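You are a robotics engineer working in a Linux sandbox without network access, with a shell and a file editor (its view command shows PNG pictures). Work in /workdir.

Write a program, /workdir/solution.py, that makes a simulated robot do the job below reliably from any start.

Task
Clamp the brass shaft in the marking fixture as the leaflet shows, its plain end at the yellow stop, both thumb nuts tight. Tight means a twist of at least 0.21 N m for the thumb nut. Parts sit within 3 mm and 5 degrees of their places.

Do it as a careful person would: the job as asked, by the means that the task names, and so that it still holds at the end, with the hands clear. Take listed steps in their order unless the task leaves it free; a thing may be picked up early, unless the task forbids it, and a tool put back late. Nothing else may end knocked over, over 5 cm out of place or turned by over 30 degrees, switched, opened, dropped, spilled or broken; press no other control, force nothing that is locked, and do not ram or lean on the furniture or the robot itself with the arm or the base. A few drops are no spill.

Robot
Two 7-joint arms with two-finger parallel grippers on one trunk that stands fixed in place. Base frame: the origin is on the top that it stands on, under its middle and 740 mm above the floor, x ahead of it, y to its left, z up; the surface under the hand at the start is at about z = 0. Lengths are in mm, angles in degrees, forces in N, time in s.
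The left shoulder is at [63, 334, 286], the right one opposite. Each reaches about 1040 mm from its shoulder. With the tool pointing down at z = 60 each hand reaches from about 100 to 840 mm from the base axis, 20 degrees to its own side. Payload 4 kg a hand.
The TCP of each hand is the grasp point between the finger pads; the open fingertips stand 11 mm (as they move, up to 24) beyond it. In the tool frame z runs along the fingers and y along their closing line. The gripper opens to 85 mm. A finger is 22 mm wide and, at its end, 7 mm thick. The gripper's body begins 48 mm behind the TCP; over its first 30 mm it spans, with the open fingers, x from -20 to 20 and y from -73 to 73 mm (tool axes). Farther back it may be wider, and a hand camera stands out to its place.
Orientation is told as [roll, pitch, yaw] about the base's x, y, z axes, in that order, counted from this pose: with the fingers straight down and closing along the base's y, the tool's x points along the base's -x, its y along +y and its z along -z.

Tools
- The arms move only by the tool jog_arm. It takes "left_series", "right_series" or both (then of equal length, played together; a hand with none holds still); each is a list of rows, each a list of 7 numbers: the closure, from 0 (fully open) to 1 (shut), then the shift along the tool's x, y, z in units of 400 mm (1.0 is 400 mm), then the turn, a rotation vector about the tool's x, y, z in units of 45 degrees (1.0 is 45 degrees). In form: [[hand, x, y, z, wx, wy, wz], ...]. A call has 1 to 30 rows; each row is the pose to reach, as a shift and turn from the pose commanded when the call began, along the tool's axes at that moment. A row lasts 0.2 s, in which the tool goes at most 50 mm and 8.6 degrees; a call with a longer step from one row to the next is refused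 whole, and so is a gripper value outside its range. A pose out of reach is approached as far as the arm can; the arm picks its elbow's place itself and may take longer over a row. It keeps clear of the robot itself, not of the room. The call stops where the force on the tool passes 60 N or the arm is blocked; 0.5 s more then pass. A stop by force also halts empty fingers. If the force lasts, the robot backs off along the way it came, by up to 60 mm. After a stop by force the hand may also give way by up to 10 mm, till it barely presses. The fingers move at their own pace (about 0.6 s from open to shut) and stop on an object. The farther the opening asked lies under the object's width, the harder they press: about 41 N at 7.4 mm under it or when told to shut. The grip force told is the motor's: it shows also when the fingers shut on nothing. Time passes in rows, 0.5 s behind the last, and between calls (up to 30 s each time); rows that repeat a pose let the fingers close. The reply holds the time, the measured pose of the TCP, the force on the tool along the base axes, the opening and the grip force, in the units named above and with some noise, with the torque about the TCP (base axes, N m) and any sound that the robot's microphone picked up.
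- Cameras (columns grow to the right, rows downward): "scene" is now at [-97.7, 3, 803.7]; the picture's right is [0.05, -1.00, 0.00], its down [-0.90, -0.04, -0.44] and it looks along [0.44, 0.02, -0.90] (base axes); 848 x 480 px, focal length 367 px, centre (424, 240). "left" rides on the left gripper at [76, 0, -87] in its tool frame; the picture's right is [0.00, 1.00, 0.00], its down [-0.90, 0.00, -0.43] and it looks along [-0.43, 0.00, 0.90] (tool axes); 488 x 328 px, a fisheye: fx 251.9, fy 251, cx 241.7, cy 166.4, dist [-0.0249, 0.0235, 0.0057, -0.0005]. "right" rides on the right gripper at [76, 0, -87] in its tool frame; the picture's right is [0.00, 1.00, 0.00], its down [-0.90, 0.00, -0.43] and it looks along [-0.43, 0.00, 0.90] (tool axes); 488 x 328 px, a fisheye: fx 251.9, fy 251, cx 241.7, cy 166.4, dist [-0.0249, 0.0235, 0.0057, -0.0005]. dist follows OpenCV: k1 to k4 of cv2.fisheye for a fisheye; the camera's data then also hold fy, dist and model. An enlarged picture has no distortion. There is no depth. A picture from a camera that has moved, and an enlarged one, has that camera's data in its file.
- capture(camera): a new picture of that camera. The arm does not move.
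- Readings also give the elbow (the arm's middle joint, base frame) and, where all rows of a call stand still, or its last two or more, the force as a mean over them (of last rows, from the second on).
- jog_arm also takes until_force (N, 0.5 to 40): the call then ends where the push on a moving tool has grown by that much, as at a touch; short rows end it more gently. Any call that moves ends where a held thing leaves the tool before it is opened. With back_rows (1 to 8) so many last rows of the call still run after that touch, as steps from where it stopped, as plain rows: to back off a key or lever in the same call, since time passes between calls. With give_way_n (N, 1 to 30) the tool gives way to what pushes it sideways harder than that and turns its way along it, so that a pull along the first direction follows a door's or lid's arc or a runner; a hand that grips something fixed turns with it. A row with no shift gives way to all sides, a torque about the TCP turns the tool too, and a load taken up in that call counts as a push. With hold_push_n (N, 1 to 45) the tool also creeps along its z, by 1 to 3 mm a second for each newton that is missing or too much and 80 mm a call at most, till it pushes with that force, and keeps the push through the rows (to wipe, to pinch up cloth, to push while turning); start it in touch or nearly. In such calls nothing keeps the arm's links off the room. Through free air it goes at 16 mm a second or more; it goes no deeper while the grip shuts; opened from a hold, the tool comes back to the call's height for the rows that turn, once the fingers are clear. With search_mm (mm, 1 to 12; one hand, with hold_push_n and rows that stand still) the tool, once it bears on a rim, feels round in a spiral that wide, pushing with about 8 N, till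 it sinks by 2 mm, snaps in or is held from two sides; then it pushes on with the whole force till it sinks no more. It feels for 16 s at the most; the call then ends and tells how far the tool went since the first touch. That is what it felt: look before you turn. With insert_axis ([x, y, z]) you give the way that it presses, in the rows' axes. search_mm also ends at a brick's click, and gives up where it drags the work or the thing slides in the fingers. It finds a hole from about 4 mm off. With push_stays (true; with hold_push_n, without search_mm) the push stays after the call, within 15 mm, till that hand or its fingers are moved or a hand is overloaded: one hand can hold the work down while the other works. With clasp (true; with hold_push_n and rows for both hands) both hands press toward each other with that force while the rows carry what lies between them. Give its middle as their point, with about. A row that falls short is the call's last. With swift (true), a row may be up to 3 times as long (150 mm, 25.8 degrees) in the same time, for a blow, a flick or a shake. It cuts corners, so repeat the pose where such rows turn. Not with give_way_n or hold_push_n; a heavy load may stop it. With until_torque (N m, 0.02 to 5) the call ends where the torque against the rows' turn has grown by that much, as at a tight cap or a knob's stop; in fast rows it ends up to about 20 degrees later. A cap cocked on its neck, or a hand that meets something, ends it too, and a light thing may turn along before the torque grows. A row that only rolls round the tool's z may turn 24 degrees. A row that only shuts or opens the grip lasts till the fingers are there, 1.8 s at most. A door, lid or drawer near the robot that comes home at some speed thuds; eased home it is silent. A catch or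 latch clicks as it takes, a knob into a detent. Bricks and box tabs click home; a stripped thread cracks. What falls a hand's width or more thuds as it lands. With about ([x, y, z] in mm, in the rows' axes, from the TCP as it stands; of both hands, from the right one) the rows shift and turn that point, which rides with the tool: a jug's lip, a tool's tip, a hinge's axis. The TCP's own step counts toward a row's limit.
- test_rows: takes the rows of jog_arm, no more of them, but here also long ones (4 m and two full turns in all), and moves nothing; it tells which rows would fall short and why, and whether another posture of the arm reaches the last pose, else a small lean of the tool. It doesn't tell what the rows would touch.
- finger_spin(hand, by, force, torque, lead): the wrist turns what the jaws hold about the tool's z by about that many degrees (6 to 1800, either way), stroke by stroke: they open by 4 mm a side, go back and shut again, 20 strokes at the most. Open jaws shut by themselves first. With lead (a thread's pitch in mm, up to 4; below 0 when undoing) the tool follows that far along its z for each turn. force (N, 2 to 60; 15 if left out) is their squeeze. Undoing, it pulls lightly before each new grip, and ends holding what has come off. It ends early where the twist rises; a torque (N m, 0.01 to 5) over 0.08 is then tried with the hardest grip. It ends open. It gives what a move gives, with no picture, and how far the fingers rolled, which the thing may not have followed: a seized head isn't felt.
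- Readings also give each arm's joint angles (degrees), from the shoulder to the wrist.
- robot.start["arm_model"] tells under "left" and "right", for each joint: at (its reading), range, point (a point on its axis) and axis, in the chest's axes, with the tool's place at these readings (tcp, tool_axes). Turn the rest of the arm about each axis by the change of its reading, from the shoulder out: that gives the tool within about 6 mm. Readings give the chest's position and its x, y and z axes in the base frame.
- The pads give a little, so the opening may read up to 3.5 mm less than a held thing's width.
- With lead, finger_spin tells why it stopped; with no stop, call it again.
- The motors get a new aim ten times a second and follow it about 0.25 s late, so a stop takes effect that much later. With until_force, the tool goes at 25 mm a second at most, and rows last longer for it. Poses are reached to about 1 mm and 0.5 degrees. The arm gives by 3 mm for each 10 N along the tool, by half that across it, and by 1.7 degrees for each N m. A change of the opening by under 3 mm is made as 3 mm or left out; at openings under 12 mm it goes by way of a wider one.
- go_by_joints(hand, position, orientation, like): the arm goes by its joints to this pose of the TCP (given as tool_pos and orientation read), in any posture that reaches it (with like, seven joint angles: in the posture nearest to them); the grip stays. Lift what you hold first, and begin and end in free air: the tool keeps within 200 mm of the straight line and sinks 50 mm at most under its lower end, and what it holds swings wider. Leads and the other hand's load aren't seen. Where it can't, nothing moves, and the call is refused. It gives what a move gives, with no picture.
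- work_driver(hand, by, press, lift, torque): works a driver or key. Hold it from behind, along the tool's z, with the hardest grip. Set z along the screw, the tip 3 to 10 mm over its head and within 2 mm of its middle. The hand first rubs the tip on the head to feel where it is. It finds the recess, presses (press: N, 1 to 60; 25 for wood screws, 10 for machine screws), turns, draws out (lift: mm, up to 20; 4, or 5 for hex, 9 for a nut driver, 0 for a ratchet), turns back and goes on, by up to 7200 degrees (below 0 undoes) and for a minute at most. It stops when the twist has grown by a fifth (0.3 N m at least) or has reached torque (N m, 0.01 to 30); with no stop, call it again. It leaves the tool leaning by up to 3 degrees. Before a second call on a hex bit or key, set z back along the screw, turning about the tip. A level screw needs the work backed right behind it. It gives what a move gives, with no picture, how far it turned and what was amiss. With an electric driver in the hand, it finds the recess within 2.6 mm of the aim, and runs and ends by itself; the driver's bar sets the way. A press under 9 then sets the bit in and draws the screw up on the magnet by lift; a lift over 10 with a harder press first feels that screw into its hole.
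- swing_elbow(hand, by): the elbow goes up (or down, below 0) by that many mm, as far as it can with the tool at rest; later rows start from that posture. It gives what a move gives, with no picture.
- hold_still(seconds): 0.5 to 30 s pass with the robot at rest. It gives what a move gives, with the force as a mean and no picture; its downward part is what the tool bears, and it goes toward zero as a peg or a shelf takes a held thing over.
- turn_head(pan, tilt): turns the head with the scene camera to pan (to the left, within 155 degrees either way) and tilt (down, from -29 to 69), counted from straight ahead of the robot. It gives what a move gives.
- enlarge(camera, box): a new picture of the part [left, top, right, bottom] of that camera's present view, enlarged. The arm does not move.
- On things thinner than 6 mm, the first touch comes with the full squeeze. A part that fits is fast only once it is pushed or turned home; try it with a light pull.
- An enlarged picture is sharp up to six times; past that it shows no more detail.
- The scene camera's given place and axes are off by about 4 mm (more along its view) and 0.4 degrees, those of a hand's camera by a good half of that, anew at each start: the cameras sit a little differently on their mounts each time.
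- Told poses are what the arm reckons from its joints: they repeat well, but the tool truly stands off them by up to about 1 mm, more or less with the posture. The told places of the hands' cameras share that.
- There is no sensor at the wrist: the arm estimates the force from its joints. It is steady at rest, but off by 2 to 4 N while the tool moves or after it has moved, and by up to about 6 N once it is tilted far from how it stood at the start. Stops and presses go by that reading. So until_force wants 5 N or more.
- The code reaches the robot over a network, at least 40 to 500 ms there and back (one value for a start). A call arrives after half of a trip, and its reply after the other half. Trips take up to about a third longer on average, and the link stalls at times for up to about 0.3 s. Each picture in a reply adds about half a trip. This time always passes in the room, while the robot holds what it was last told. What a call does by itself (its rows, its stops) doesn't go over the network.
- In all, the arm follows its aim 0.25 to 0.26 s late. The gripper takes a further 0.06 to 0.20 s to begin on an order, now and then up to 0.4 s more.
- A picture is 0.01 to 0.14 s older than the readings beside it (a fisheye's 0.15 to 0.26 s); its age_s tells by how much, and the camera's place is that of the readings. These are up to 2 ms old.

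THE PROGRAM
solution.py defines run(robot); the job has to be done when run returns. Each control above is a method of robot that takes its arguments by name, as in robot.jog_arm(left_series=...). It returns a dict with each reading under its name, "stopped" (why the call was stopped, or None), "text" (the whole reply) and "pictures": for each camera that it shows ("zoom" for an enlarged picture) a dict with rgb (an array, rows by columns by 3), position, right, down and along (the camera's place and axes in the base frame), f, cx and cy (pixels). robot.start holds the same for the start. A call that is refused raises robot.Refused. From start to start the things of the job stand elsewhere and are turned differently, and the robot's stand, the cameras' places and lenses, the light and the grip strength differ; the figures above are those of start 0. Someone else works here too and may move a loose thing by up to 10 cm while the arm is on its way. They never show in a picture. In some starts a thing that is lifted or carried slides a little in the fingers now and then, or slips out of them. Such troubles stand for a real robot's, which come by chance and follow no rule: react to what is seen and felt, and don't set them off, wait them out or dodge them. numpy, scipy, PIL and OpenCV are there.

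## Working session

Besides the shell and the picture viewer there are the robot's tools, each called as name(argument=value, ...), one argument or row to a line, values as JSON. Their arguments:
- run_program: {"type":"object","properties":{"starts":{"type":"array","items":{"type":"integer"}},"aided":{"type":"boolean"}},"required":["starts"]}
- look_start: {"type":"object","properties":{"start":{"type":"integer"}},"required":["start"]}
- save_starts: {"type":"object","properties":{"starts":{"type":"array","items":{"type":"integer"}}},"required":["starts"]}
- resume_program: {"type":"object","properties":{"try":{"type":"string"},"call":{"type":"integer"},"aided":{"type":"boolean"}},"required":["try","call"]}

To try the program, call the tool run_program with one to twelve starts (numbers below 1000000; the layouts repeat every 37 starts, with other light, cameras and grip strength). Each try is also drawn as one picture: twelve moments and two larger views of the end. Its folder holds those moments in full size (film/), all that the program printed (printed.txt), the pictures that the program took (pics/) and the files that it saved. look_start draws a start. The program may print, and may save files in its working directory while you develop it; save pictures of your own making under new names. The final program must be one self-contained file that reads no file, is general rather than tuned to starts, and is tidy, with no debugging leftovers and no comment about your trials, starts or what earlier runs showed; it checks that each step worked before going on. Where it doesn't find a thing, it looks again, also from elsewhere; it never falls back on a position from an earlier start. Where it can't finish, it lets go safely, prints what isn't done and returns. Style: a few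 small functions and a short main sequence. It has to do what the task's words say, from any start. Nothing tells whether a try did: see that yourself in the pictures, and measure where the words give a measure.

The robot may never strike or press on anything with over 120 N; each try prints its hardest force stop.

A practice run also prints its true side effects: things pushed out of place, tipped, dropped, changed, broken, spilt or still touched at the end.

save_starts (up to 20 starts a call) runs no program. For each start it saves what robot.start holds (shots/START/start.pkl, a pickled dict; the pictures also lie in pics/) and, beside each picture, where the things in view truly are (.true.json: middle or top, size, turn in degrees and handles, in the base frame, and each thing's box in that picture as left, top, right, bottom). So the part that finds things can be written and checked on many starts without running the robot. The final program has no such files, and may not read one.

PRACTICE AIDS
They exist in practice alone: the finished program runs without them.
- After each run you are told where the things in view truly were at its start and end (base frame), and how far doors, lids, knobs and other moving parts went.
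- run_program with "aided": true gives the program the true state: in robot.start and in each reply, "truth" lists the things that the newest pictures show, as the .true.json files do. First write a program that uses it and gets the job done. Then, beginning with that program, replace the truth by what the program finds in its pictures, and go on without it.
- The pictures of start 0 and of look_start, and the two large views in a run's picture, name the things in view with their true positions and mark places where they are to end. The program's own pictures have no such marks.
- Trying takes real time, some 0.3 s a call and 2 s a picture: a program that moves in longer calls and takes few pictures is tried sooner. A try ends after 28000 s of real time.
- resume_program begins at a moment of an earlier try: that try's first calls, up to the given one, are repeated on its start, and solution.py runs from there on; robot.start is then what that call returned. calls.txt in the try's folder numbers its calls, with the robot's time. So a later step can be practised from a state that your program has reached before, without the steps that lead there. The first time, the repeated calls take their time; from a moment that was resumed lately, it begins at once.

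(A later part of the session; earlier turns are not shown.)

```bash
cd /workdir; dev/lg 020_start0 'FILL shaft' 150 190 | grep -v -E '_spot|plan (shaft|strap)|touch left (-|0)|took' | sed -E 's/\(([0-9.-]+) ([0-9.-]+) ([0-9.-]+) T/(\1 \2 \3 T/; s/ s[01]\.[0-9]+\)/)/' | head -64
```

```text
c307 FILL shaft
c324 v003_hold slip (-0.3 1.0 -0.7 | 0 0 0) a0.73 w24.0 shaft(419.5 -193.8 59.3 T90) seat left w24 c1.8 L0/0 TRUE[ 1.5 0.8 -2.3]T3
c327 v004_hold slip (2.5 1.2 -0.2 | 0 0 -0.1) a0.84 w24.0 plate (-0.6 -1.8 0.1 | 0 0 -0.1) shaft(277.8 106.2 104.6 T90) seat left w24 c0.4 L0/0 TRUE[ 2.2 0.8 -2.6]T3
c330 v005_hold slip (0.1 0.1 0.2 | 0.1 0 0) a0.79 w24.0 plate (0.1 0 -0.1 | 0 0 0) shaft(276.7 107.9 75.6 T90) seat left w24 c0.4 L0/0 TRUE[ 2.3 1.1 -2.6]T3
c336 touch left 2.9 moved [-0.3 -7. 0.3] dF [ 1. 4.4 -1. ]
c338 touch left 3.9 moved [-0.3 0.6 -4.7] dF [-0.3 0.1 -0.5]
c342 confirm shaft(277.5 101.3 50.5 T90) loose (-0.1 0.2 -6.0 | 0 0 -89.8) TRUE[ 2.5 0.7 -1.5]T5
c347 go_by_joints stopped: None | 
c359 FILL strap
c377 v013_hold slip (0.1 -0.2 0 | -0.1 0 0) a0.94 w22.0 strap(434.1 17.1 53.2 T0) seat left w22 c2.1 L0/0 TRUE[-0.1 -0.1 -1.2]T0
c381 v014_hold slip (-0.4 1.0 0.1 | 0 0 0) a0.89 w22.0 plate (1.0 -0.7 0 | 0 0 0) strap(308.6 43.2 137.3 T0) seat left w22 c0.6 L0/0 TRUE[ 0.4 0.8 -1.3]T0
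c384 v015_hold slip (-0.2 0 0.1 | -0.1 0 0) a0.85 w22.0 plate (-0.5 -0.2 0 | 0 0 0) strap(310.4 43.8 107.9 T0) seat left w22 c0.6 L0/0 TRUE[ 0.6 1.2 -0.9]T0
c388 touch left 1.3 moved [ 0.5 -0.4 -37.8] dF [1.1 2. 0.7]
c392 confirm strap(311.4 43.7 70.2 T0) SEATED TRUE[-0.4 0.3 -2.2]T0
c392 FILL strap
c409 v019_hold slip (-0.1 1.2 -0.2 | 0 0 -0.2) a0.93 w22.0 strap(170.3 -292.4 53.3 T0) seat left w22 c2.5 L8/8 TRUE[ 1.7 1.4 -1.3]T0
c411 go_by_joints stopped: None | 
c413 v020_hold slip (2.1 -0.5 0.2 | 0 0 0.1) a0.91 w22.0 plate (-1.6 2.4 0.2 | 0 0 0) strap(310.8 143.1 137.2 T0) seat left w22 c1.0 L8/8 TRUE[ 1.2 -1.1 -0.2]T0
c416 v021_hold slip (0.0 -0.1 0.1 | 0 0 0.1) a0.84 w22.0 plate (-0.2 0 -0.1 | 0 0 0) strap(309.4 145.6 107.9 T0) seat left w22 c1.0 L8/8 TRUE[ 1.6 -1.6 -0.9]T0
c421 touch left 1.1 moved [ 0.6 -0.1 -38.5] dF [ 2.4 -1.9 0.5]
c425 confirm strap(311.0 146.4 69.3 T0) SEATED TRUE[ 1. -2.4 -1.3]T0
c425 FILL washer
c425 plan washer(305.7 -83.2 9.5 T0) seat right w22 c2.2 L0/0 TRUE[ 2.3 0.2 -0.5]T0
c429 go_by_joints stopped: None | 
c434 plan nut(316.4 -190.6 13.9 T0) ASIDE right w27 c2.0 L0/0 TRUE[0.6 0.6 0.1]T0
c437 go_by_joints stopped: None | 
c439 plan nut(317.1 -191.3 16.9 T0) ASIDE right w27 c2.1 L0/0 TRUE[-0.1 1.3 -2.9]T0
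c443 plan nut(317.7 -191.2 13.9 T0) ASIDE right w27 c1.7 L0/0 TRUE[-0.7 1.2 0.1]T0
c451 v026_hold slip (1.0 1.1 -1.4 | 0 0 0) a0.86 w27.3 nut(318.8 -190.6 60.5 T0) ASIDE right w27 c1.7 L0/0 TRUE[-0.8 0.6 -1.5]T0
c454 v027_hold slip (0.9 0.5 -0.6 | 0 0 0) a0.88 w27.3 nut(460.6 -179.8 38.0 T0) ASIDE right w27 c1.7 L0/0 TRUE[-1.6 0.8 -2. ]T0
c456 touch left 4.6 moved [ -0.2 -0.3 -13.5] dF [ 0.1 -0.3 0.3]
c460 confirm nut(460.0 -179.9 10.7 T0) loose (-0.1 -0.2 2.8 | 0 0 -8.1) TRUE[-1. 0.9 -2.7]T0
c460 PRINT Trying again: no way was found to bring the washer to its place.
c466 go_by_joints stopped: None | 
c478 plan washer(304.7 -80.6 13.4 T26) seat left w22 c2.1 L11/15 TRUE[ 3.3 -2.4 -4.4]T0
c483 plan washer(263.5 -120.0 8.8 T0) seat right w22 c2.8 L0/0 TRUE[1.5 1. 0.2]T0
c486 go_by_joints stopped: None | 
c490 go_by_joints stopped: None | 
c492 plan washer(308.6 -83.8 8.9 T0) seat right w22 c2.4 L0/0 TRUE[-0.6 0.8 0.1]T0
c495 plan washer(265.5 -120.1 8.8 T0) seat right w22 c2.4 L0/0 TRUE[-0.5 1.1 0.2]T0
c498 plan washer(308.8 -83.7 8.9 T0) seat right w22 c2.4 L0/0 TRUE[-0.8 0.7 0.1]T0
c501 plan washer(265.5 -120.2 8.8 T0) seat right w22 c2.4 L0/0 TRUE[-0.5 1.2 0.2]T0
c504 plan washer(308.6 -83.8 8.9 T0) seat right w22 c2.4 L0/0 TRUE[-0.6 0.8 0.1]T0
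c507 plan washer(265.5 -120.1 8.8 T0) seat right w22 c2.4 L0/0 TRUE[-0.5 1.1 0.2]T0
c510 plan washer(308.7 -84.0 8.9 T0) seat right w22 c2.4 L0/0 TRUE[-0.7 1. 0.1]T0
c513 plan washer(265.6 -120.1 8.8 T0) seat right w22 c2.4 L0/0 TRUE[-0.6 1.1 0.2]T0
c516 plan washer(308.8 -83.7 8.9 T0) seat right w22 c2.4 L0/0 TRUE[-0.8 0.7 0.1]T0
c519 plan washer(308.7 -83.9 8.8 T0) seat right w22 c2.4 L0/0 TRUE[-0.7 0.9 0.2]T0
c522 PRINT Trying again: the washer could not be made out.
c526 plan washer(308.6 -83.6 8.9 T0) seat right w22 c2.5 L0/0 TRUE[-0.6 0.6 0.1]T0
c529 plan washer(265.6 -120.3 8.8 T0) seat right w22 c2.5 L0/0 TRUE[-0.6 1.3 0.2]T0
c532 plan washer(308.6 -83.9 8.9 T0) seat right w22 c2.5 L0/0 TRUE[-0.6 0.9 0.1]T0
c535 plan washer(265.4 -120.3 8.8 T0) seat right w22 c2.5 L0/0 TRUE[-0.4 1.3 0.2]T0
c538 plan washer(308.8 -83.9 8.9 T0) seat right w22 c2.5 L0/0 TRUE[-0.8 0.9 0.1]T0
c541 plan washer(265.5 -120.2 8.8 T0) seat right w22 c2.5 L0/0 TRUE[-0.5 1.2 0.2]T0
c544 plan washer(308.7 -83.9 8.9 T0) seat right w22 c2.5 L0/0 TRUE[-0.7 0.9 0.1]T0
c547 plan washer(265.5 -120.1 8.8 T0) seat right w22 c2.5 L0/0 TRUE[-0.5 1.1 0.2]T0
c550 plan washer(308.6 -84.0 8.9 T0) seat right w22 c2.5 L0/0 TRUE[-0.6 1. 0.1]T0
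c553 plan washer(265.4 -119.8 8.8 T0) seat right w22 c2.5 L0/0 TRUE[-0.4 0.8 0.2]T0
c556 plan washer(308.7 -83.7 8.9 T0) seat right w22 c2.5 L0/0 TRUE[-0.7 0.7 0.1]T0
c559 plan washer(265.4 -120.1 8.8 T0) seat right w22 c2.5 L0/0 TRUE[-0.4 1.1 0.2]T0
c562 PRINT Trying again: the washer could not be made out.
c568 go_by_joints stopped: None | 
c580 plan washer(307.2 -81.1 8.8 T0) seat right w22 c2.7 L0/0 TRUE[ 0.8 -1.9 0.2]T0
```

```bash
cd /workdir && dev/lg 020_start0 'c342' 7 230; dev/lg 020_start0 'c434' 1 260; dev/lg 020_start0 'c580' 200 170 | grep -v -E '_spot|go_by|touch left (-|0)|took' | uniq -f1 | grep -A30 -B4 'squarely' | sed -E 's/ s[01]\.[0-9]+\)/)/' | grep -v 'plan.*L0/0 TRUE\[-0.[4-9]'; grep -A3 'FILL washer' runs/020_start0/log.txt | tail -4 | cut -c1-300; tail -1 runs/020_start0/log.txt
```

```text
c342 v006_spot shaft(277.5 101.3 50.5 T90 s0.72) lack ['thumb nut']
c342 confirm shaft(277.5 101.3 50.5 T90 s0.72) loose (-0.1 0.2 -6.0 | 0 0 -89.8) TRUE[ 2.5 0.7 -1.5]T5
c342 plan shaft(277.5 101.3 50.5 T90 s0.72) seat left w24 c0.8 L0/0 TRUE[ 2.5 0.7 -1.5]T5
c345 v007_spot shaft(277.6 102.8 50.4 T90 s0.70) lack ['thumb nut']
c347 go_by_joints stopped: None | 
c355 v008_spot nut(301.5 -300.0 8.5 T0 s0.98) washer(305.7 -83.2 9.5 T0 s0.97) strap(431.9 16.3 8.5 T0 s0.94) washer(262.8 -119.4 9.5 T0 s0.94) strap(170.5 -291.6 6.7 T0 s0.93) nut(314.6 -190.3 14.5 T0 s0.91)
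c357 v009_spot 
c359 v010_spot 
c434 v023_spot washer(307.0 -81.2 4.3 T0 s0.91) washer(262.9 -118.1 4.4 T0 s0.89) nut(316.4 -190.6 13.9 T0 s0.58) lack ['thumb nut']
c434 plan nut(316.4 -190.6 13.9 T0 s0.58) ASIDE right w27 c2.0 L0/0 TRUE[0.6 0.6 0.1]T0
c668 FILL washer
c684 PRINT Trying again: the fingers did not close squarely on the washer.
c688 plan washer(265.6 -119.6 9.9 T0) seat right w22 c5.5 L0/0 TRUE[13.4 36.6 -0.9]T0
c691 plan washer(279.3 -84.3 9.8 T0) seat left w22 c5.2 L7/8 TRUE[-0.3 1.3 -0.8]T0
c699 PRINT Trying again: no way was found to bring the washer to its place.
c722 PRINT Trying again: no way was found to bring the washer to its place.
c748 PRINT Trying again: no way was found to bring the washer to its place.
c774 PRINT Trying again: no way was found to bring the washer to its place.
c778 Traceback (most recent call last):
<run_path>.Trouble: the washer could not be put in its place

c778 end real 1369
[1440s c668] FILL washer
[1440s c668] plan washer(265.4 -120.4 8.8 T0 s0.79) seat right w22 c2.8 L0/0 TRUE[-0.4  1.4  0.2]T0
[1447s c672] v079_spot washer(265.9 -119.7 9.8 T0 s0.86) lack []
[1447s c672] plan washer(265.9 -119.7 9.8 T0 s0.86) seat right w22 c2.3 L0/0 TRUE[-0.9  0.7 -0.8]T0
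[1666s c778] end real 1369
```

```bash
cd /workdir && ls && wc -l src/*.py && cat dev/build.sh dev/res && ls runs | tail -20
```

```text
__pycache__
dev
old
pics
runs
shots
solution.py
src
start0
   75 src/a_geom.py
  106 src/b_shape.py
  196 src/c_view.py
  204 src/d_things.py
   67 src/e_hand.py
  185 src/f_arm.py
  143 src/g_bench.py
  191 src/h_plan.py
   93 src/i_look.py
  150 src/j_work.py
   32 src/z_main.py
 1442 total
#!/bin/bash
cd /workdir; cat src/[a-y]_*.py $1 > solution.py; python3 -m py_compile solution.py && wc -l solution.py
#!/bin/bash
# res rundir call [extra.py] : build for a resumed run
echo "RESUME='/workdir/runs/$1/state_c$2.pkl'" > /tmp/resume.py; /workdir/dev/build.sh "src/z_main.py /tmp/resume.py dev/debug.py $3"
013_start0
014_start0
014_start7
015_start0
015_start15
015_start7
016_start0
016_start15
016_start22
016_start7
017_start0
017_start15
017_start22
017_start7
018_start0
018_start15
018_start22
018_start7
019_start0
020_start0
```

```bash
cd /workdir && cat src/a_geom.py src/b_shape.py src/c_view.py
```

```text
import collections
import contextlib
import functools
import itertools

import cv2
import numpy as np
from scipy.optimize import least_squares
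from scipy.spatial import ConvexHull
from scipy.spatial.transform import Rotation

# ---------------------------------------------------------------- poses (4 x 4; mm, degrees)

X, Y, Z = np.eye(3)


def unit(v):
    return v / (np.linalg.norm(v, axis=-1, keepdims=True) + 1e-12)


def pose(at=(0, 0, 0), turn=(0, 0, 0)):
    """The pose with this origin and this rotation vector."""
    T = np.eye(4)
    T[:3, :3] = cv2.Rodrigues(np.radians(np.asarray(turn, float)))[0]
    T[:3, 3] = at
    return T


def frame(at, y, z):
    """The pose with this origin and z axis whose y axis is nearest to the given one."""
    z = unit(np.asarray(z, float))
    x = unit(np.cross(y, z))
    T = pose(at)
    T[:3, :3] = np.column_stack([x, np.cross(z, x), z])
    return T


def raised(T, by):
    return pose(Z * by) @ T


def inv(T):
    out = np.eye(4)
    out[:3, :3] = T[:3, :3].T
    out[:3, 3] = -T[:3, 3] @ T[:3, :3]
    return out


def apply(T, points):
    return np.asarray(points, float) @ T[:3, :3].T + T[:3, 3]


def turn_of(T):
    return Rotation.from_matrix(T[:3, :3]).as_rotvec(degrees=True)


def turns(A, B):
    """The angles by which poses are turned against each other."""
    return np.degrees(np.arccos(np.clip((np.sum(A[..., :3, :3] * B[..., :3, :3], axis=(-1, -2)) - 1) / 2, -1, 1)))


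def angle(a, b):
    return np.degrees(np.arccos(np.clip(unit(a) @ unit(b), -1, 1)))


def dist(a, b):
    return np.linalg.norm(np.subtract(a, b), axis=-1)


def steps(a, b, gap):
    """Evenly spread values or points between a and b, the ends left out."""
    n = max(1, round(float(np.linalg.norm(np.subtract(b, a))) / gap))
    return np.linspace(a, b, 2 * n + 1)[1::2]


# ---------------------------------------------------------------- shapes

class Shape:
    """A rigid thing as samples of its edges (to fit it to pictures) and as convex solids."""

    def __init__(self, gap=2.0):
        self.gap, self.solids, self.corners, self.paint = gap, [], [], None
        self.edges = np.zeros((0, 13))      # middle of the rounding, tangent, both faces' normals, radius

    def edge(self, points, tangent, n1, n2, radius):
        columns = [np.broadcast_to(c, points.shape) for c in (tangent, n1, n2)]
        self.edges = np.vstack([self.edges, np.column_stack([points, *columns, np.full(len(points), radius)])])

    def rounded(self, points, tangent, n1, n2, radius):
        inward = (n1 + n2) / (1 + np.sum(n1 * n2, axis=-1, keepdims=True))
        self.edge(points - radius * inward, tangent, n1, n2, radius)

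    def solid(self, corners):
        self.corners.append(np.asarray(corners, float))
        self.solids.append(np.unique(ConvexHull(corners).equations.round(4), axis=0))
        return self

    def box(self, low, high):
        return self.solid(list(itertools.product(*zip(low, high))))

    def prism(self, outline, ends, radius=0.5, pieces=None):
        """An outline (x, z; counter-clockwise) drawn out between two values of y; pieces are its convex parts."""
        P = np.array([[x, 0, z] for x, z in outline], float)
        tangents = unit(np.roll(P, -1, 0) - P)
        normals = np.cross(Y, tangents)
        for i, p in enumerate(P):
            for side, y in zip((-Y, Y), ends):
                self.rounded(steps(p, P[(i + 1) % len(P)], self.gap) + Y * y, tangents[i], normals[i], side, radius)
            if tangents[i] @ normals[i - 1] < -0.3:
                self.rounded(steps(p + Y * ends[0], p + Y * ends[1], self.gap), Y, normals[i - 1], normals[i], radius)
        for piece in pieces or [range(len(P))]:
            self.solid([P[i] + Y * y for i in piece for y in ends])
        return self

    def circle(self, axis, radius):
        a = steps(0, 2 * np.pi, min(self.gap / radius, 0.5))
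        u = unit(np.cross(axis, [0.3, 0.9, 0.1]))
        return np.outer(np.cos(a), u) + np.outer(np.sin(a), np.cross(axis, u))

    def rod(self, a, b, radius, bevel=(0.0, 0.0)):
        """A cylinder from a to b with chamfered ends; an end whose bevel is None shows no rim."""
        a, b = np.array(a, float), np.array(b, float)
        axis = unit(b - a)
        out = self.circle(axis, radius)
        for end, normal, r in ((a, -axis, bevel[0]), (b, axis, bevel[1])):
            slope = unit(normal + out) if r else out
            if r is not None:
                self.edge(end + (radius - r) * out, np.cross(axis, out), normal, slope, 0)
            if r:
                self.edge(end + radius * out - r * normal, np.cross(axis, out), slope, out, 0)
        for side in (-1, 1):
            self.edge(steps(a, b, self.gap), side * axis, 0, 0, radius)
        out = out[np.linspace(0, len(out), 12, endpoint=False).astype(int)]
        return self.solid(np.vstack([a + radius * out, b + radius * out]))

    def hole(self, at, normal, radius):
        out = self.circle(normal, radius)
        self.edge(np.asarray(at) + radius * out, np.cross(normal, out), normal, normal, 0)
        return self

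    def pieces(self):
        """The corners of the solids, in one array."""
        return np.array([np.resize(corners, (24, 3)) for corners in self.corners])

    def middle(self):
        return (self.pieces.min(axis=(0, 1)) + self.pieces.max(axis=(0, 1))) / 2

    def size(self):
        return dist(self.pieces, self.middle).max()

    def planes(self):
        """The planes that bound the solids, in one array."""
        return np.float32(np.stack([np.resize(planes, (max(map(len, self.solids)), 4)) for planes in self.solids], axis=1))

    def outline(self, eye):
        """Points and tangents of the edges that face the eye, and which of them are silhouette."""
        mid, tangent, n1, n2 = (self.edges[:, i:i + 3] for i in (0, 3, 6, 9))
        radius, sight = self.edges[:, 12:], eye - mid
        f1, f2 = (np.sum(n * sight, axis=1) > 0 for n in (n1, n2))
        limb = ~n1.any(axis=1)
        side = unit(np.cross(tangent, sight))
        side[np.sum(side * (n1 + n2), axis=1) < 0] *= -1
        rim = limb | (f1 != f2)
        points = mid + radius * np.where(rim[:, None], side, unit(n1 + n2))
        keep = limb | f1 | f2
        keep[keep] = ~self.hides(points[keep], eye, 0.7)
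        return points[keep], tangent[keep], rim[keep]

    def hides(self, points, eye, inset=0.0):
        """Which of the points lie behind this shape, made smaller by inset, as seen from the eye."""
        start = self.planes @ np.float32(np.vstack([points.T, np.ones(len(points))])) + np.float32(inset)
        rate = (self.planes @ np.float32([*eye, 1]) + np.float32(inset + 1e-4))[..., None] - start
        t = -start / np.where(rate == 0, np.float32(1e-6), rate)
        enter, leave = np.where(rate < 0, t, 0).max(axis=0), np.where(rate < 0, 1, t).min(axis=0)
        return (np.maximum(enter, 0) < np.minimum(leave, 0.9)).any(axis=0)


# ---------------------------------------------------------------- pictures

MAT = (0.27, 0.36, 0.313)      # the mat's colour in white light
PAINTS = ("red", "yellow", "blue")


class View:
    """An enlarged picture with its camera's pose; things is what is known to stand in the way, robot the arms' share of it."""

    def __init__(self, picture, robot, mount=np.eye(4)):
        self.rgb = np.asarray(picture["rgb"], np.float32) / 255
        self.f, self.centre = picture["f"], np.array([picture["cx"], picture["cy"]]) - 0.5
        self.told = frame(picture["position"], picture["down"], picture["along"])
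        self.T, self.robot, self.things = self.told @ mount, robot, robot
        linear = cv2.GaussianBlur(self.rgb ** 2.2, (0, 0), 0.8)
        self.light = cv2.GaussianBlur(linear.mean(axis=2), (0, 0), 2.5) ** 0.8 + 0.015
        self.gx, self.gy = (cv2.Sobel(linear, -1, *d, scale=1 / 8) for d in ((1, 0), (0, 1)))

    def project(self, points, T=None):
        c = apply(inv(self.T if T is None else T), points)
        return c[..., :2] / np.maximum(c[..., 2:], 1.0) * self.f + self.centre

    def on_level(self, pixels, z):
        """Where the rays through these pixels meet the height z."""
        flat = (np.asarray(pixels, float) - self.centre) / self.f
        rays = flat @ self.T[:3, :2].T + self.T[:3, 2]
        return self.T[:3, 3] + rays * ((z - self.T[2, 3]) / np.minimum(rays[..., 2:], -1e-3))

    def grain(self, point):
        """The size of a pixel at this point."""
        return max((point - self.T[:3, 3]) @ self.T[:3, 2], 30) / self.f

    def shows(self, points, margin=3):
        """Which of the points are in the picture and not behind a known thing."""
        u = self.project(points)
        seen = ((u > margin) & (u < np.array(self.rgb.shape[1::-1]) - margin)).all(axis=1)
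        eye, middle = self.T[:3, 3], points.sum(axis=0) / max(1, len(points))
        sight, spread = unit(middle - eye), dist(points, middle).max(initial=0)
        for shape, T in self.things:
            way = apply(T, shape.middle) - eye
            if way @ way - (way @ sight) ** 2 < (shape.size + spread) ** 2:
                seen[seen] = ~shape.hides(apply(inv(T), points[seen]), apply(inv(T), eye), -0.7)
        return seen

    def share(self, shape, T):
        """The share of the shape's outline that is in sight."""
        return self.shows(apply(T, shape.outline(apply(inv(T), self.T[:3, 3]))[0])).mean()

    def expect(self, shape, T, anywhere=False):
        """The shape's visible edge points, their pixels, the edges' normals there and their weights."""
        points, tangents, rim = shape.outline(apply(inv(T), self.T[:3, 3]))
        seen = np.ones(len(points), bool) if anywhere else self.shows(apply(T, points))
        points, tangents = points[seen], tangents[seen]
        u = self.project(apply(T, points))
        along = unit(self.project(apply(T, points + 0.1 * tangents)) - u)
        return points, u, along[:, ::-1] * [1, -1], np.where(rim[seen], 1.0, 0.5) / max(1, len(rim))

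    def colours(self):
        """For each colour's name, which pixels have it (1) and which may have it (0.5)."""
        smooth = cv2.GaussianBlur(self.rgb, (0, 0), 1.0)
        red, green, blue = cv2.split(smooth)
        mat = (green > 1.15 * red) & (green > blue) & (green > 0.12)
        if mat.mean() > 0.05:
            smooth *= np.float32(MAT) / np.median(smooth[::3, ::3][mat[::3, ::3]], axis=0)
        hue, full, bright = cv2.split(cv2.cvtColor(smooth, cv2.COLOR_RGB2HSV))
        mat = (hue > 90) & (hue < 185) & (full > 0.15)
        black = (bright < np.where(mat, 0.21, 0.45)) & (full * bright < 0.08)
        masks = {"green": mat, "red": ((hue < 20) | (hue > 340)) * (bright > 0.12) * np.select([full > 0.3, full > 0.12], [1, 0.5]),
                 "yellow": (hue > 25) & (hue < 70) & (full > 0.25), "blue": (hue > 200) & (hue < 250) & (full > 0.35),
                 "black": black * np.where(bright < np.where(mat, 0.05, 0.26), 1, 0.5), "grey": ~mat & (full < 0.3) & (bright > 0.17)}
        return {name: np.float32(mask) for name, mask in masks.items()}

    def painted(self):
        """For each paint, which pixels lie on or right beside it."""
        return {name: cv2.dilate(np.ceil(self.colours[name]), disc(2)) for name in PAINTS}

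    def filling(self, shape, T, colour):
        """The shares of the shape's silhouette that may have and that has this colour, and of a band round it that has it."""
        eye, grid = apply(inv(T), self.T[:3, 3]), np.linspace(-1, 1, 41) * (shape.size + 4)
        facing = frame(shape.middle, [0.3, 0.9, 0.1], shape.middle - eye)
        points = apply(facing, np.stack(np.meshgrid(grid, grid, 0), axis=-1).reshape(-1, 3))
        inner, near, band = (shape.hides(2 * points - eye, eye, inset) for inset in (1.0, -1.2, -4.5))
        seen = self.shows(apply(T, points + (eye - points) * shape.size / dist(eye, shape.middle)))
        inside, outside = (self.colours[colour][tuple(self.project(apply(T, points[which & seen])).round().astype(int).T[::-1])]
                           for which in (inner, band & ~near))
        return [np.sum(which) / (len(which) + 0.1) for which in (inside > 0, inside == 1, outside == 1)]

    def edge_maps(self):
        """For eight directions, how clear an edge lies at or near each pixel."""
        xx, xy, yy = (np.sum(a * b, axis=2) for a, b in ((self.gx, self.gx), (self.gx, self.gy), (self.gy, self.gy)))
        maps = []
        for a in np.arange(8) * np.pi / 8:
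            across = np.abs(xx * np.cos(a) ** 2 + xy * np.sin(2 * a) + yy * np.sin(a) ** 2).astype(np.float32)
            clear = clearness(np.sqrt(across), np.sqrt(np.abs(xx + yy - across)), self.light)
            maps.append((cv2.dilate(clear, disc(max(1, 1.3 * self.f / self.T[2, 3]))) + clear) / 2)
        return np.array(maps)

    def edges_at(self, pixels, normals):
        """How clear an edge with each of these normals lies at or near its pixel."""
        _, rows, columns = self.edge_maps.shape
        direction = np.round(np.arctan2(normals[:, 1], normals[:, 0]) * 8 / np.pi).astype(int) % 8
        return self.edge_maps.take(direction * rows * columns + np.round(pixels).astype(int) @ [1, columns], mode="clip")

    def match(self, shape, T, reach):
        """For each visible edge point, the picture's edge that lies within reach (pixels) of it, and how clear it is."""
        points, u, normals, weights = self.expect(shape, T)
        if not len(points):
            return points, u, normals, weights, weights
        s = np.arange(-np.ceil(reach) - 1, np.ceil(reach) + 1.1)
        pixels = (u[:, None] + s[:, None] * normals[:, None]).astype(np.float32)
        gx, gy, light = (cv2.remap(g, pixels, None, cv2.INTER_LINEAR, borderMode=cv2.BORDER_REPLICATE)
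                         for g in (self.gx, self.gy, self.light))
        nx, ny = normals.astype(np.float32).T[:, :, None, None]
        slope = np.linalg.norm(gx * nx + gy * ny, axis=2)
        clear = clearness(slope, np.linalg.norm(gx * ny - gy * nx, axis=2), light)
        if shape.paint:     # all but its pins
            clear *= np.maximum(cv2.remap(self.painted[shape.paint], pixels, None, cv2.INTER_NEAREST), np.where(points[:, 2:] < -0.2, 1, 0.25))
        peaks = clear[:, 1:-1] * (slope[:, 1:-1] >= slope[:, :-2]) * (slope[:, 1:-1] > slope[:, 2:])
        k = np.argmax(peaks ** 2 * np.exp(-(s[1:-1] / reach) ** 2), axis=1)
        before, best, after = (slope[np.arange(len(k)), k + i] for i in (0, 1, 2))
        shift = s[k + 1] + np.clip(0.5 * (after - before) / (2 * best - before - after + 1e-9), -0.5, 0.5)
        return points, u + shift[:, None] * normals, normals, weights, peaks[np.arange(len(k)), k]


def clearness(across, along, light):
    """From 0 to 1, how clearly these slopes mark an edge."""
    strength = np.maximum(across - 0.7 * along, 0) / light
    return strength / (strength + 0.04)


def disc(radius):
    return cv2.getStructuringElement(cv2.MORPH_ELLIPSE, (2 * round(radius) + 1,) * 2)


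def from_above(pictures, robot, low, high, grain=0.75):
    """Pictures from one place, joined as a camera there would see the table looking straight down."""
    eye = np.array(pictures[0]["position"])
    cy, cx = (high - eye[:2]) / grain
    whole = dict(position=eye, down=-X, along=-Z, f=eye[2] / grain, cx=cx, cy=cy,
                 rgb=np.zeros((*((high - low) / grain).astype(int), 3), np.uint8))

    def lens(p):
        return np.array([[p["f"], 0, p["cx"] - 0.5], [0, p["f"], p["cy"] - 0.5], [0, 0, 1]]) @ frame(eye, p["down"], p["along"])[:3, :3].T
    for p in pictures:
        cv2.warpPerspective(np.asarray(p["rgb"]), lens(whole) @ np.linalg.inv(lens(p)), whole["rgb"].shape[1::-1], whole["rgb"],
                            cv2.INTER_CUBIC, cv2.BORDER_TRANSPARENT)
    return View(whole, robot)


def fit(views, shape, T, slack, reaches, axes=np.eye(4)):
    """Moves the shape onto the pictures' edges; slack is how far it may be off along and about the axes."""
    moved, spring = np.zeros(6), np.diag(1 / np.square(slack, dtype=float))
    for reach in reaches:
        about = pose(apply(T, shape.middle) - axes[:3, 3]) @ axes
        nudges = [about @ pose(d[:3], d[3:]) @ inv(about) @ T for d in np.eye(6) * 0.1]
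        stiff, pull = spring.copy(), -spring @ moved
        for view in views:
            pixels = max(2.0, reach / view.grain(about[:3, 3]))
            points, target, normals, weights, clear = view.match(shape, T, pixels)
            miss, *nudged = (np.sum((target - view.project(apply(N, points))) * normals, axis=1) for N in [T] + nudges)
            J = (miss - np.array(nudged)) / 0.1
            weights = 200 / pixels ** 2 * weights * clear ** 2 / (1 + (2.5 * miss / pixels) ** 2)
            stiff, pull = stiff + (J * weights) @ J.T, pull + (J * weights) @ miss
        step = np.linalg.solve(stiff, pull)
        T, moved = about @ pose(step[:3], step[3:]) @ inv(about) @ T, moved + step
    return T


def best_fit(view, shape, T, shifts, slack, reaches, axes=np.eye(4)):
    """The best of the fits that begin from T shifted along and about the axes; of like ones, the nearest."""
    about = pose(apply(T, shape.middle) - axes[:3, 3]) @ axes
    fits = [fit([view], shape, about @ pose(s[:3], s[3:]) @ inv(about) @ T, slack, reaches, axes) for s in itertools.product(*shifts)]
    best = max(fits, key=lambda F: agreement(view, shape, F) - dist(F[:3, 3], T[:3, 3]) / 200 - turns(F, T) / 300)
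    return fit([view], shape, best, slack, (1, 0.5, 0.5), axes)


def slid(view, shape, T, doubt):
    """The pose, shifted level by up to the doubt to where the outline lies best on edges."""
    points, _, normals, weights = view.expect(shape, T)
    shifts = np.array(list(itertools.product(*[np.linspace(-doubt, doubt, 25)] * 2, [0])))
    return pose(shifts[np.argmax(view.edges_at(view.project(apply(T, points) + shifts[:, None]), normals) @ weights)]) @ T


def agreement(view, shape, T):
    """From 0 to about 1: how well the picture's edges bear out the shape here."""
    near = max(1.0, 0.5 / view.grain(T[:3, 3]))
    points, target, normals, weights, clear = view.match(shape, T, 2 * near)
    if len(points) < 8:
        return 0.0
    found = clear * np.exp(-(dist(target, view.project(apply(T, points))) / near) ** 2)
    rim = weights == weights.max()
    return (found[rim].sum() + 0.4 * (found[~rim] - 0.25).sum()) / max(rim.sum(), 0.4 * len(rim))
```

```bash
cd /workdir && cat src/d_things.py src/e_hand.py
```

```text
# ---------------------------------------------------------------- the things of the job

def slab(x, y, low, high):
    return [(x[0], low), (x[1], low), (x[1], high), (x[0], high)], y


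def pinned(shape, *xs):
    for x in xs:
        shape.rod([x, 0, -10], [x, 0, 0], 4, (1, None))
    return shape


def bored(shape, height, radius):
    return shape.hole([0, 0, height], Z, radius).hole([0, 0, 0], -Z, radius)


def plate_shape():
    shape = Shape().prism(*slab((-62.5, 62.5), (-100, 100), -14, 0)).prism(*slab((-62.5, 62.5), (-116.5, 116.5), -18, -14))
    for x, y in itertools.product((-37.5, -12.5, 12.5, 37.5), range(-75, 76, 25)):
        if (x, abs(y)) != (12.5, 50):
            shape.hole([x, y, 0], Z, 4.25)
    for x, y in itertools.product((-45, 45), (-108.5, 108.5)):
        shape.hole([x, y, -13], Z, 4.7)
    return shape.rod([4.5, -50, 0], [4.5, -50, 77], 4, (None, 1)).rod([4.5, 50, 0], [4.5, 50, 77], 4, (None, 1))


def add_trays(shape):
    shape.prism(*slab((-62.5, 68.5), (156.5, 333.5), -18, -2)).prism(*slab((-75, 55), (-367, -152), -18, -12))
    for y in (-176, -232, -288, -344):
        shape.rod([-50, y, -12], [-50, y, -2.5], 7).rod([-50, y, -2.5], [-50, y, 10], 3.7)
    for y in (-217, -307):
        shape.prism([(5, -12), (35, -12), (35, -1), (20, -12 + 0.1), (5, -1)], (y - 5, y + 5), 0.5, [(0, 3, 4), (1, 2, 3)])
    return shape


PLATE, TRAYS, BOTH = plate_shape(), add_trays(Shape(5)), add_trays(plate_shape())       # from the middle of the plate's top
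PLATE_HEIGHT = 18
FLOORS = np.array([(c.min(axis=0), c.max(axis=0)) for c in PLATE.corners[:2] + TRAYS.corners[:2]])
LEAFLET = Shape(10).prism([(0, 0), (193, 0), (96, 265)], (-210, 210))     # from the middle of its front foot


class Kind:
    """A sort of part.

    rests: how it can lie, each a tilt and the span of turns about the vertical that look different;
    faces: where it can be gripped, each a closing axis, a width and the corners of the patch that the pads touch;
    alike: the turn about its own z after which it is the same again (0 if it is round);
    seats: its poses on the plate; offset: from a seat to where the hand is to bring it;
    entry: how far it sinks from the first touch to there; flips: axes about which half a turn makes it look much the same.
    """

    def __init__(self, name, colour, shape, rests, faces, alike, seats, entry, offset=0 * Z, flips=()):
        self.name, self.colour, self.shape, self.faces = name, colour, shape, faces
        self.alike, self.seats, self.entry, self.offset = alike, seats, entry, offset
        self.flips = [np.eye(4)] + [pose(shape.middle, 180 * axis) @ pose(-shape.middle) for axis in flips]
        self.rests, self.poses, shape.paint = [], [], colour if colour in PAINTS else None
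        for tilt, span in rests:
            T = pose(turn=tilt) @ pose(-shape.middle)
            self.rests.append(raised(T, -apply(T, shape.pieces)[..., 2].min()))
            self.poses += [pose(turn=Z * a) @ self.rests[-1] for a in np.arange(0, span, 200 / shape.size)]

    def levelled(self, T, leeway):
        """The pose, set level about the part's middle if it nearly is; small parts may be off by more."""
        ups = [s * axis for axis in T[:3, :3].T for s in (1, -1)] if self.alike else [
            T[:3, 2], -T[:3, 2], unit(Z - T[:3, 2] * T[2, 2])]
        up, middle = max(ups, key=lambda way: way[2]), apply(T, self.shape.middle)
        tilt = angle(up, Z)
        return pose(middle, unit(np.cross(up, Z)) * tilt) @ pose(-middle) @ T if tilt < leeway / self.shape.size ** 1.1 else T

    def misfit(self, T, seat):
        """How far the pose is from the seat, in shares of what is allowed (3 mm, 5 degrees)."""
        turn = turns(self.twins(T), seat).min() if self.alike else angle(T[:3, 2], seat[:3, 2])
        return max(dist(apply(T, self.shape.middle), apply(seat, self.shape.middle)) / 3, turn / 5)

    def twins(self, T):
        """The poses that can't be told from this one; of a round part, some with a level y axis."""
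        if not self.alike:
            T = frame(T[:3, 3], np.cross(Z, T[:3, 2]) if abs(T[2, 2]) < 0.9999 else Y, T[:3, 2])
        return np.array([T @ pose(turn=Z * a) for a in range(0, 360, self.alike or 15)])


def pair(x, z):
    return [pose([x, y, z]) for y in (-50, 50)]


UP, OVER, SIDE, END = (0, 0, 0), (180, 0, 0), (90, 0, 0), (0, 90, 0)
BLOCK_RESTS = [(UP, 180), (SIDE, 360), (END, 360), (OVER, 180)]
VEE_OUTLINE = [(-20, 0), (20, 0), (20, 30.5), (16, 30.5), (0, 14.5), (-16, 30.5), (-20, 30.5)]

STOP = Kind("end stop", "yellow", pinned(Shape().prism(*slab((-20, 20), (-10, 10), 0, 40.5), 1.0), -12.5, 12.5), BLOCK_RESTS,
            [(X, 40, (0, -9, 1), (0, 9, 39.5)), (Y, 20, (-19, 0, 1), (19, 0, 39.5))], 180, [pose([-25, -75, 0])], 10)
VEE = Kind("vee block", "blue", pinned(Shape().prism(VEE_OUTLINE, (-10, 10), 0.7, [(0, 1, 2, 3, 4), (0, 1, 4, 5, 6)]), -12.5, 12.5),
           BLOCK_RESTS, [(X, 40, (0, -9.5, 1), (0, 9.5, 30)), (Y, 20, (-19, 0, 1), (19, 0, 17))], 180, pair(-25, 0), 10)
POST = Kind("heel post", "black", pinned(Shape(1.5).rod([0, 0, 0], [0, 0, 43.5], 9, (1, 1)), 0), [(UP, 1), (SIDE, 360), (OVER, 1)],
            [(Y, 18, (0, 0, 1), (0, 0, 42.5))], 0, pair(37.5, 0), 10)
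SHAFT = Kind("shaft", "yellow", Shape().rod([0, 0, 0], [0, 0, 127], 11.85, (1, 1)).rod([0, 0, 127], [0, 0, 147], 7.3, (None, 1)),
             [(SIDE, 360)], [(Y, 24, (0, 0, 58), (0, 0, 78))], 0, [pose([-25, -65, 31.5], -90 * X)], 21, offset=4.5 * Y)
STRAP = Kind("strap", "red", bored(Shape().prism([(-38, 0), (43, 0), (43, 15), (-20, 15), (-38, 6)], (-11, 11)), 15, 5),
             [(UP, 360), (SIDE, 360), ((-90, 0, 0), 360), (OVER, 360)],
             [(Y, 22, (-20, 0, 0.5), (30, 0, 14.5)), (Z, 15, (-20, -10.5, 7.5), (30, 10.5, 7.5))], 360, pair(4.5, 43.5), 33.5,
             flips=[X, Y, Z])
WASHER = Kind("washer", "grey", bored(Shape(1.2).rod([0, 0, 0], [0, 0, 5], 11, (0.3, 0.3)), 5, 4.9), [(UP, 1), ((25, 0, 0), 360)],
              [(Y, 22, (0, 0, 0.3), (0, 0, 4.7))], 0, pair(4.5, 58.5), 13.5, offset=5 * Z)
NUT = Kind("thumb nut", "black", bored(Shape(1.2).rod([0, 0, 4], [0, 0, 15], 14.3, (1, 1)).rod([0, 0, 0], [0, 0, 4], 9, (0.3, None)), 15, 5),
           [(UP, 1), (SIDE, 360), (OVER, 1), ((25, 0, 0), 360)], [(Y, 27, (0, 0, 4.5), (0, 0, 14.5))], 0, pair(4.5, 63.5), 13.5, flips=[X])
KINDS = [STOP, VEE, POST, SHAFT, STRAP, WASHER, NUT]        # in the leaflet's order


# ---------------------------------------------------------------- finding things

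SURE, LIKELY = 0.6, 0.38      # scores


def outline_scores(view, shape, T, anchor, spots):
    """How well the shape's outline would lie on edges with its anchor moved to each of these pixels."""
    _, u, normals, weights = (a[::max(1, len(a) // 70)] for a in view.expect(shape, T, anywhere=True))
    return view.edges_at(u - view.project(anchor) + spots[:, None], normals) @ np.float32(weights / weights.sum())


def spots_of(view, colour, half, gap):
    """Pixels, about a gap apart, round which a square of this half width (mm) mostly has the colour."""
    grain = view.T[2, 3] / view.f
    stride, side = max(1, round(gap / grain)), 2 * round(half / grain) + 1
    maybe, sure = (cv2.blur(f(view.colours[colour]), (side, side))[::stride, ::stride] for f in (np.ceil, np.floor))
    return np.argwhere((maybe > 0.5) & (sure > 0.1))[:, ::-1] * stride


def find_plate(view):
    """The plate's pose; the trays beside it tell its two ends apart."""
    spots = spots_of(view, "grey", 50, 2)
    guesses = []
    for turn in range(-90, 90, 2):
        T = pose([*view.on_level(np.median(spots, axis=0), PLATE_HEIGHT)], Z * turn)
        scores = outline_scores(view, PLATE, T, T[:3, 3], spots)
        guesses.append((scores.max(), turn, *view.on_level(spots[scores.argmax()], PLATE_HEIGHT)))
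    fits = [fit([view], PLATE, pose(at, Z * (turn + half)), [10, 10, 0.1, 0.1, 0.1, 5], (6, 4, 3, 2, 1))
            for _, turn, *at in sorted(guesses)[-4:] for half in (0, 180)]
    return max(fits, key=lambda T: agreement(view, BOTH, T))


def find_mat(view):
    """The corners of the green mat."""
    green = cv2.morphologyEx(view.colours["green"].astype(np.uint8), cv2.MORPH_OPEN, np.ones((41, 41)))
    return view.on_level(cv2.convexHull(cv2.findNonZero(green))[:, 0], 0)[:, :2]


def on_mat(mat, places, margin=0.0):
    planes = ConvexHull(mat).equations
    return (places[..., :2] @ planes[:, :2].T + planes[:, 2] < -margin).all(axis=-1)


def find_leaflet(view, plate, mat):
    """The pose of the leaflet that stands behind the plate, from the two corners of its foot."""
    paper = cv2.morphologyEx(np.uint8(view.colours["grey"] > 0), cv2.MORPH_OPEN, np.ones((7, 7)))
    places = view.on_level(np.argwhere(paper[::2, ::2])[:, ::-1] * 2, 0)
    places = places[on_mat(mat, places, 10) & view.shows(places)]
    x, y, _ = apply(inv(plate), places).T
    left, right = (places[np.argmax(np.where((x > 110) & (np.abs(y) < 420), side * y - 1.5 * x, -1e6))] for side in (1, -1))
    return fit([view], LEAFLET, frame((left + right) / 2, left - right, Z), [10, 10, 0.1, 0.1, 0.1, 3], (10, 6, 4, 2))


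def search(view, kind, ground, wanted):
    """Poses, with their scores, at which the picture shows parts of this kind; wanted picks the places to search."""
    spots = spots_of(view, kind.colour, 7, 1.5)
    spots = spots[wanted(view.on_level(spots, 15))]
    spots = spots[view.shows(view.on_level(spots, 22))]
    if not len(spots):
        return []
    places = view.on_level(spots, 15)
    scores = np.zeros((len(kind.poses), len(spots)), np.float32)

    def put(rest, spot):
        height = apply(rest, kind.shape.middle)[2]
        level = ground(view.on_level(spot, height + 8))
        return pose(view.on_level(spot, level + height) - Z * height) @ rest
    cells = np.unique((places[:, :2] - places[:, :2].min(axis=0)) // (view.T[2, 3] / 7), axis=0, return_inverse=True)[1].ravel()
    for cell, (i, rest) in itertools.product(np.unique(cells), enumerate(kind.poses)):
        T = put(rest, spots[cells == cell].mean(axis=0))
        scores[i, cells == cell] = outline_scores(view, kind.shape, T, apply(T, kind.shape.middle), spots[cells == cell])
    found = []
    while len(found) < 10 and scores.max() > 0.3 and sum(score > SURE for score, _ in found) <= len(kind.seats):
        away = dist(places, places[scores.max(axis=0).argmax()])
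        near = np.where(away < 0.7 * kind.shape.size, scores, 0)
        tried = []
        for i in np.argsort(-near.max(axis=1)):
            alike = [j for j in tried if kind.poses[i][2, :3] @ kind.poses[j][2, :3] > 0.999]
            if len(alike) < 2 and all(abs(turn_of(kind.poses[i] @ inv(kind.poses[j]))[2]) > 40 for j in alike):
                tried.append(i)
        fits = [fit([view], kind.shape, put(kind.poses[i], spots[near[i].argmax()]), [5, 5, 5, 4, 4, 10], (4, 3, 3, 2, 2, 1, 1))
                for i in tried if near[i].max() > 0.7 * near.max()]
        found.append(max(((belief(view, kind, T), T) for T in fits), key=lambda f: f[0]))
        scores[:, away < max(13, 0.7 * kind.shape.size)] = 0
    return found


def belief(view, kind, T):
    """How well the picture bears out a part at this pose; what is mostly out of sight or lies oddly counts for less."""
    edges, share = agreement(view, kind.shape, T), view.share(kind.shape, T)
    maybe, sure, beyond = view.filling(kind.shape, T, kind.colour)
    filled = min(1, maybe / 0.85) ** 2 * min(1, sure / 0.25)
    score = edges * filled if kind is WASHER else (0.3 + 0.7 * edges) * filled * (1 - beyond)
    return score * min(1, share / 0.6) * (1 if T[2, 2] > 0.98 or kind is SHAFT else 0.94)


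# ---------------------------------------------------------------- the robot's shape

WRIST = 310         # from the TCP back to the wrist joint
CAMERA = frame([76, 0, -87], [-0.903, 0, -0.429], [-0.429, 0, 0.903])      # in the tool frame
TRUNK = Shape(20).rod([0, 0, 0], [0, 0, 65], 53).box([-40, -29, 0], [74, 29, 122]).solid(
    [(x + dx, y, z) for x, z in ((5, 122), (-70, 480)) for dx in (-30, 18) for y in (-20, 20)])
STAND = Shape(20).rod([0, 0, 0], [0, 0, 345], 53).box([-64, -42, 0], [0, 42, 85])


def fingertip(opening):
    """How far the fingertips stand beyond the TCP."""
    return np.sqrt(57.15 ** 2 - (opening / 2 - 4.7) ** 2) - 32.5


@functools.cache
def fingers(opening):
    shape, y, z = Shape(), opening / 2, fingertip(opening)
    for s in (-1, 1):
        shape.box([-11, s * y, z - 37.5], [11, s * (y + 7), z])
        shape.box([-7.5, s * (y + 7), z - 42], [7.5, s * (y + 13.5), z - 7])
    return shape


def pad_shape(opening):
    """The two finger pads, exactly enough to gauge a camera on them."""
    shape, y, z = Shape(1), opening / 2 + 0.1, fingertip(opening)
    corner = [(6 + 5 * np.cos(a), z - 5 + 5 * np.sin(a)) for a in np.radians(range(0, 91, 15))]
    for s in (-1, 1):
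        shape.prism([(-11, z - 37.5), (11, z - 37.5)] + corner + [(-x, h) for x, h in corner[::-1]], sorted((s * y, s * (y + 6.6))), 0)
        shape.edge(steps([11, s * (y + 1.6), z - 37.5], [11, s * (y + 1.6), z - 5], 1), Z, X, X, 0)
        shape.box([-13, s * (y + 1.6), z - 60], [9, s * (y + 14), z - 20])
    return shape


@functools.cache
def palm(opening):
    """The hand from the fingers' joints up to the wrist."""
    shape, y, z = Shape(gap=20), opening / 2, fingertip(opening)
    knuckle = (y + 24, z - 53)
    links = [((y + 8, z - 45), knuckle, 14), (knuckle, (62, -72 - opening / 4), 14), ((y + 7, z - 60), (12.7, -80), 19)]
    for s, (a, b, half) in itertools.product((-1, 1), links):
        shape.solid([(x, s * (p[0] + dy), p[1] + dz) for p in (a, b) for x in (-half, half)
                     for dy, dz in ((-7.5, 0), (7.5, 0), (0, -7.5), (0, 7.5))])
    shape.solid([(x, s * dy, dz) for x in (-19, 19) for s in (-1, 1) for dy, dz in ((20, -48), (42, -84), (38, -104))])
    shape.solid([(x, dy, dz) for dy in (-13, 13) for x, dz in ((64, -95), (87, -85), (98, -107), (75, -118), (38, -126))])
    shape.box([-54, -13, -122], [-30, 13, -84]).box([33, -46, -171], [79, 46, -137])
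    return shape.rod([0, 0, -200], [0, 0, -102], 38)


@functools.cache
def hand(shut, wide):
    """The hand's convex pieces as it moves between two openings, and how much to thicken each for safety."""
    pieces = np.concatenate([fingers(shut).pieces[:, :12], fingers(wide).pieces[:, :12]], axis=1)
    wrist = Shape(50).rod([0, 0, -WRIST - 45], [0, 0, -200], 46)
    pieces = np.vstack([pieces, palm(wide).pieces, wrist.pieces])
    return pieces, np.r_[np.zeros(4), np.full(6, 1.0), np.full(len(pieces) - 10, 4.0)]


def beads(capsules, count=7):
    """Capsules as rows of balls: x, y, z, radius."""
    return np.vstack([np.column_stack([np.linspace(a, b, count), np.full(count, r)]) for a, b, r in capsules])


def gap_between(balls, others):
    return (dist(balls[:, None, :3], others[:, :3]) - balls[:, None, 3] - others[:, 3]).min()
```

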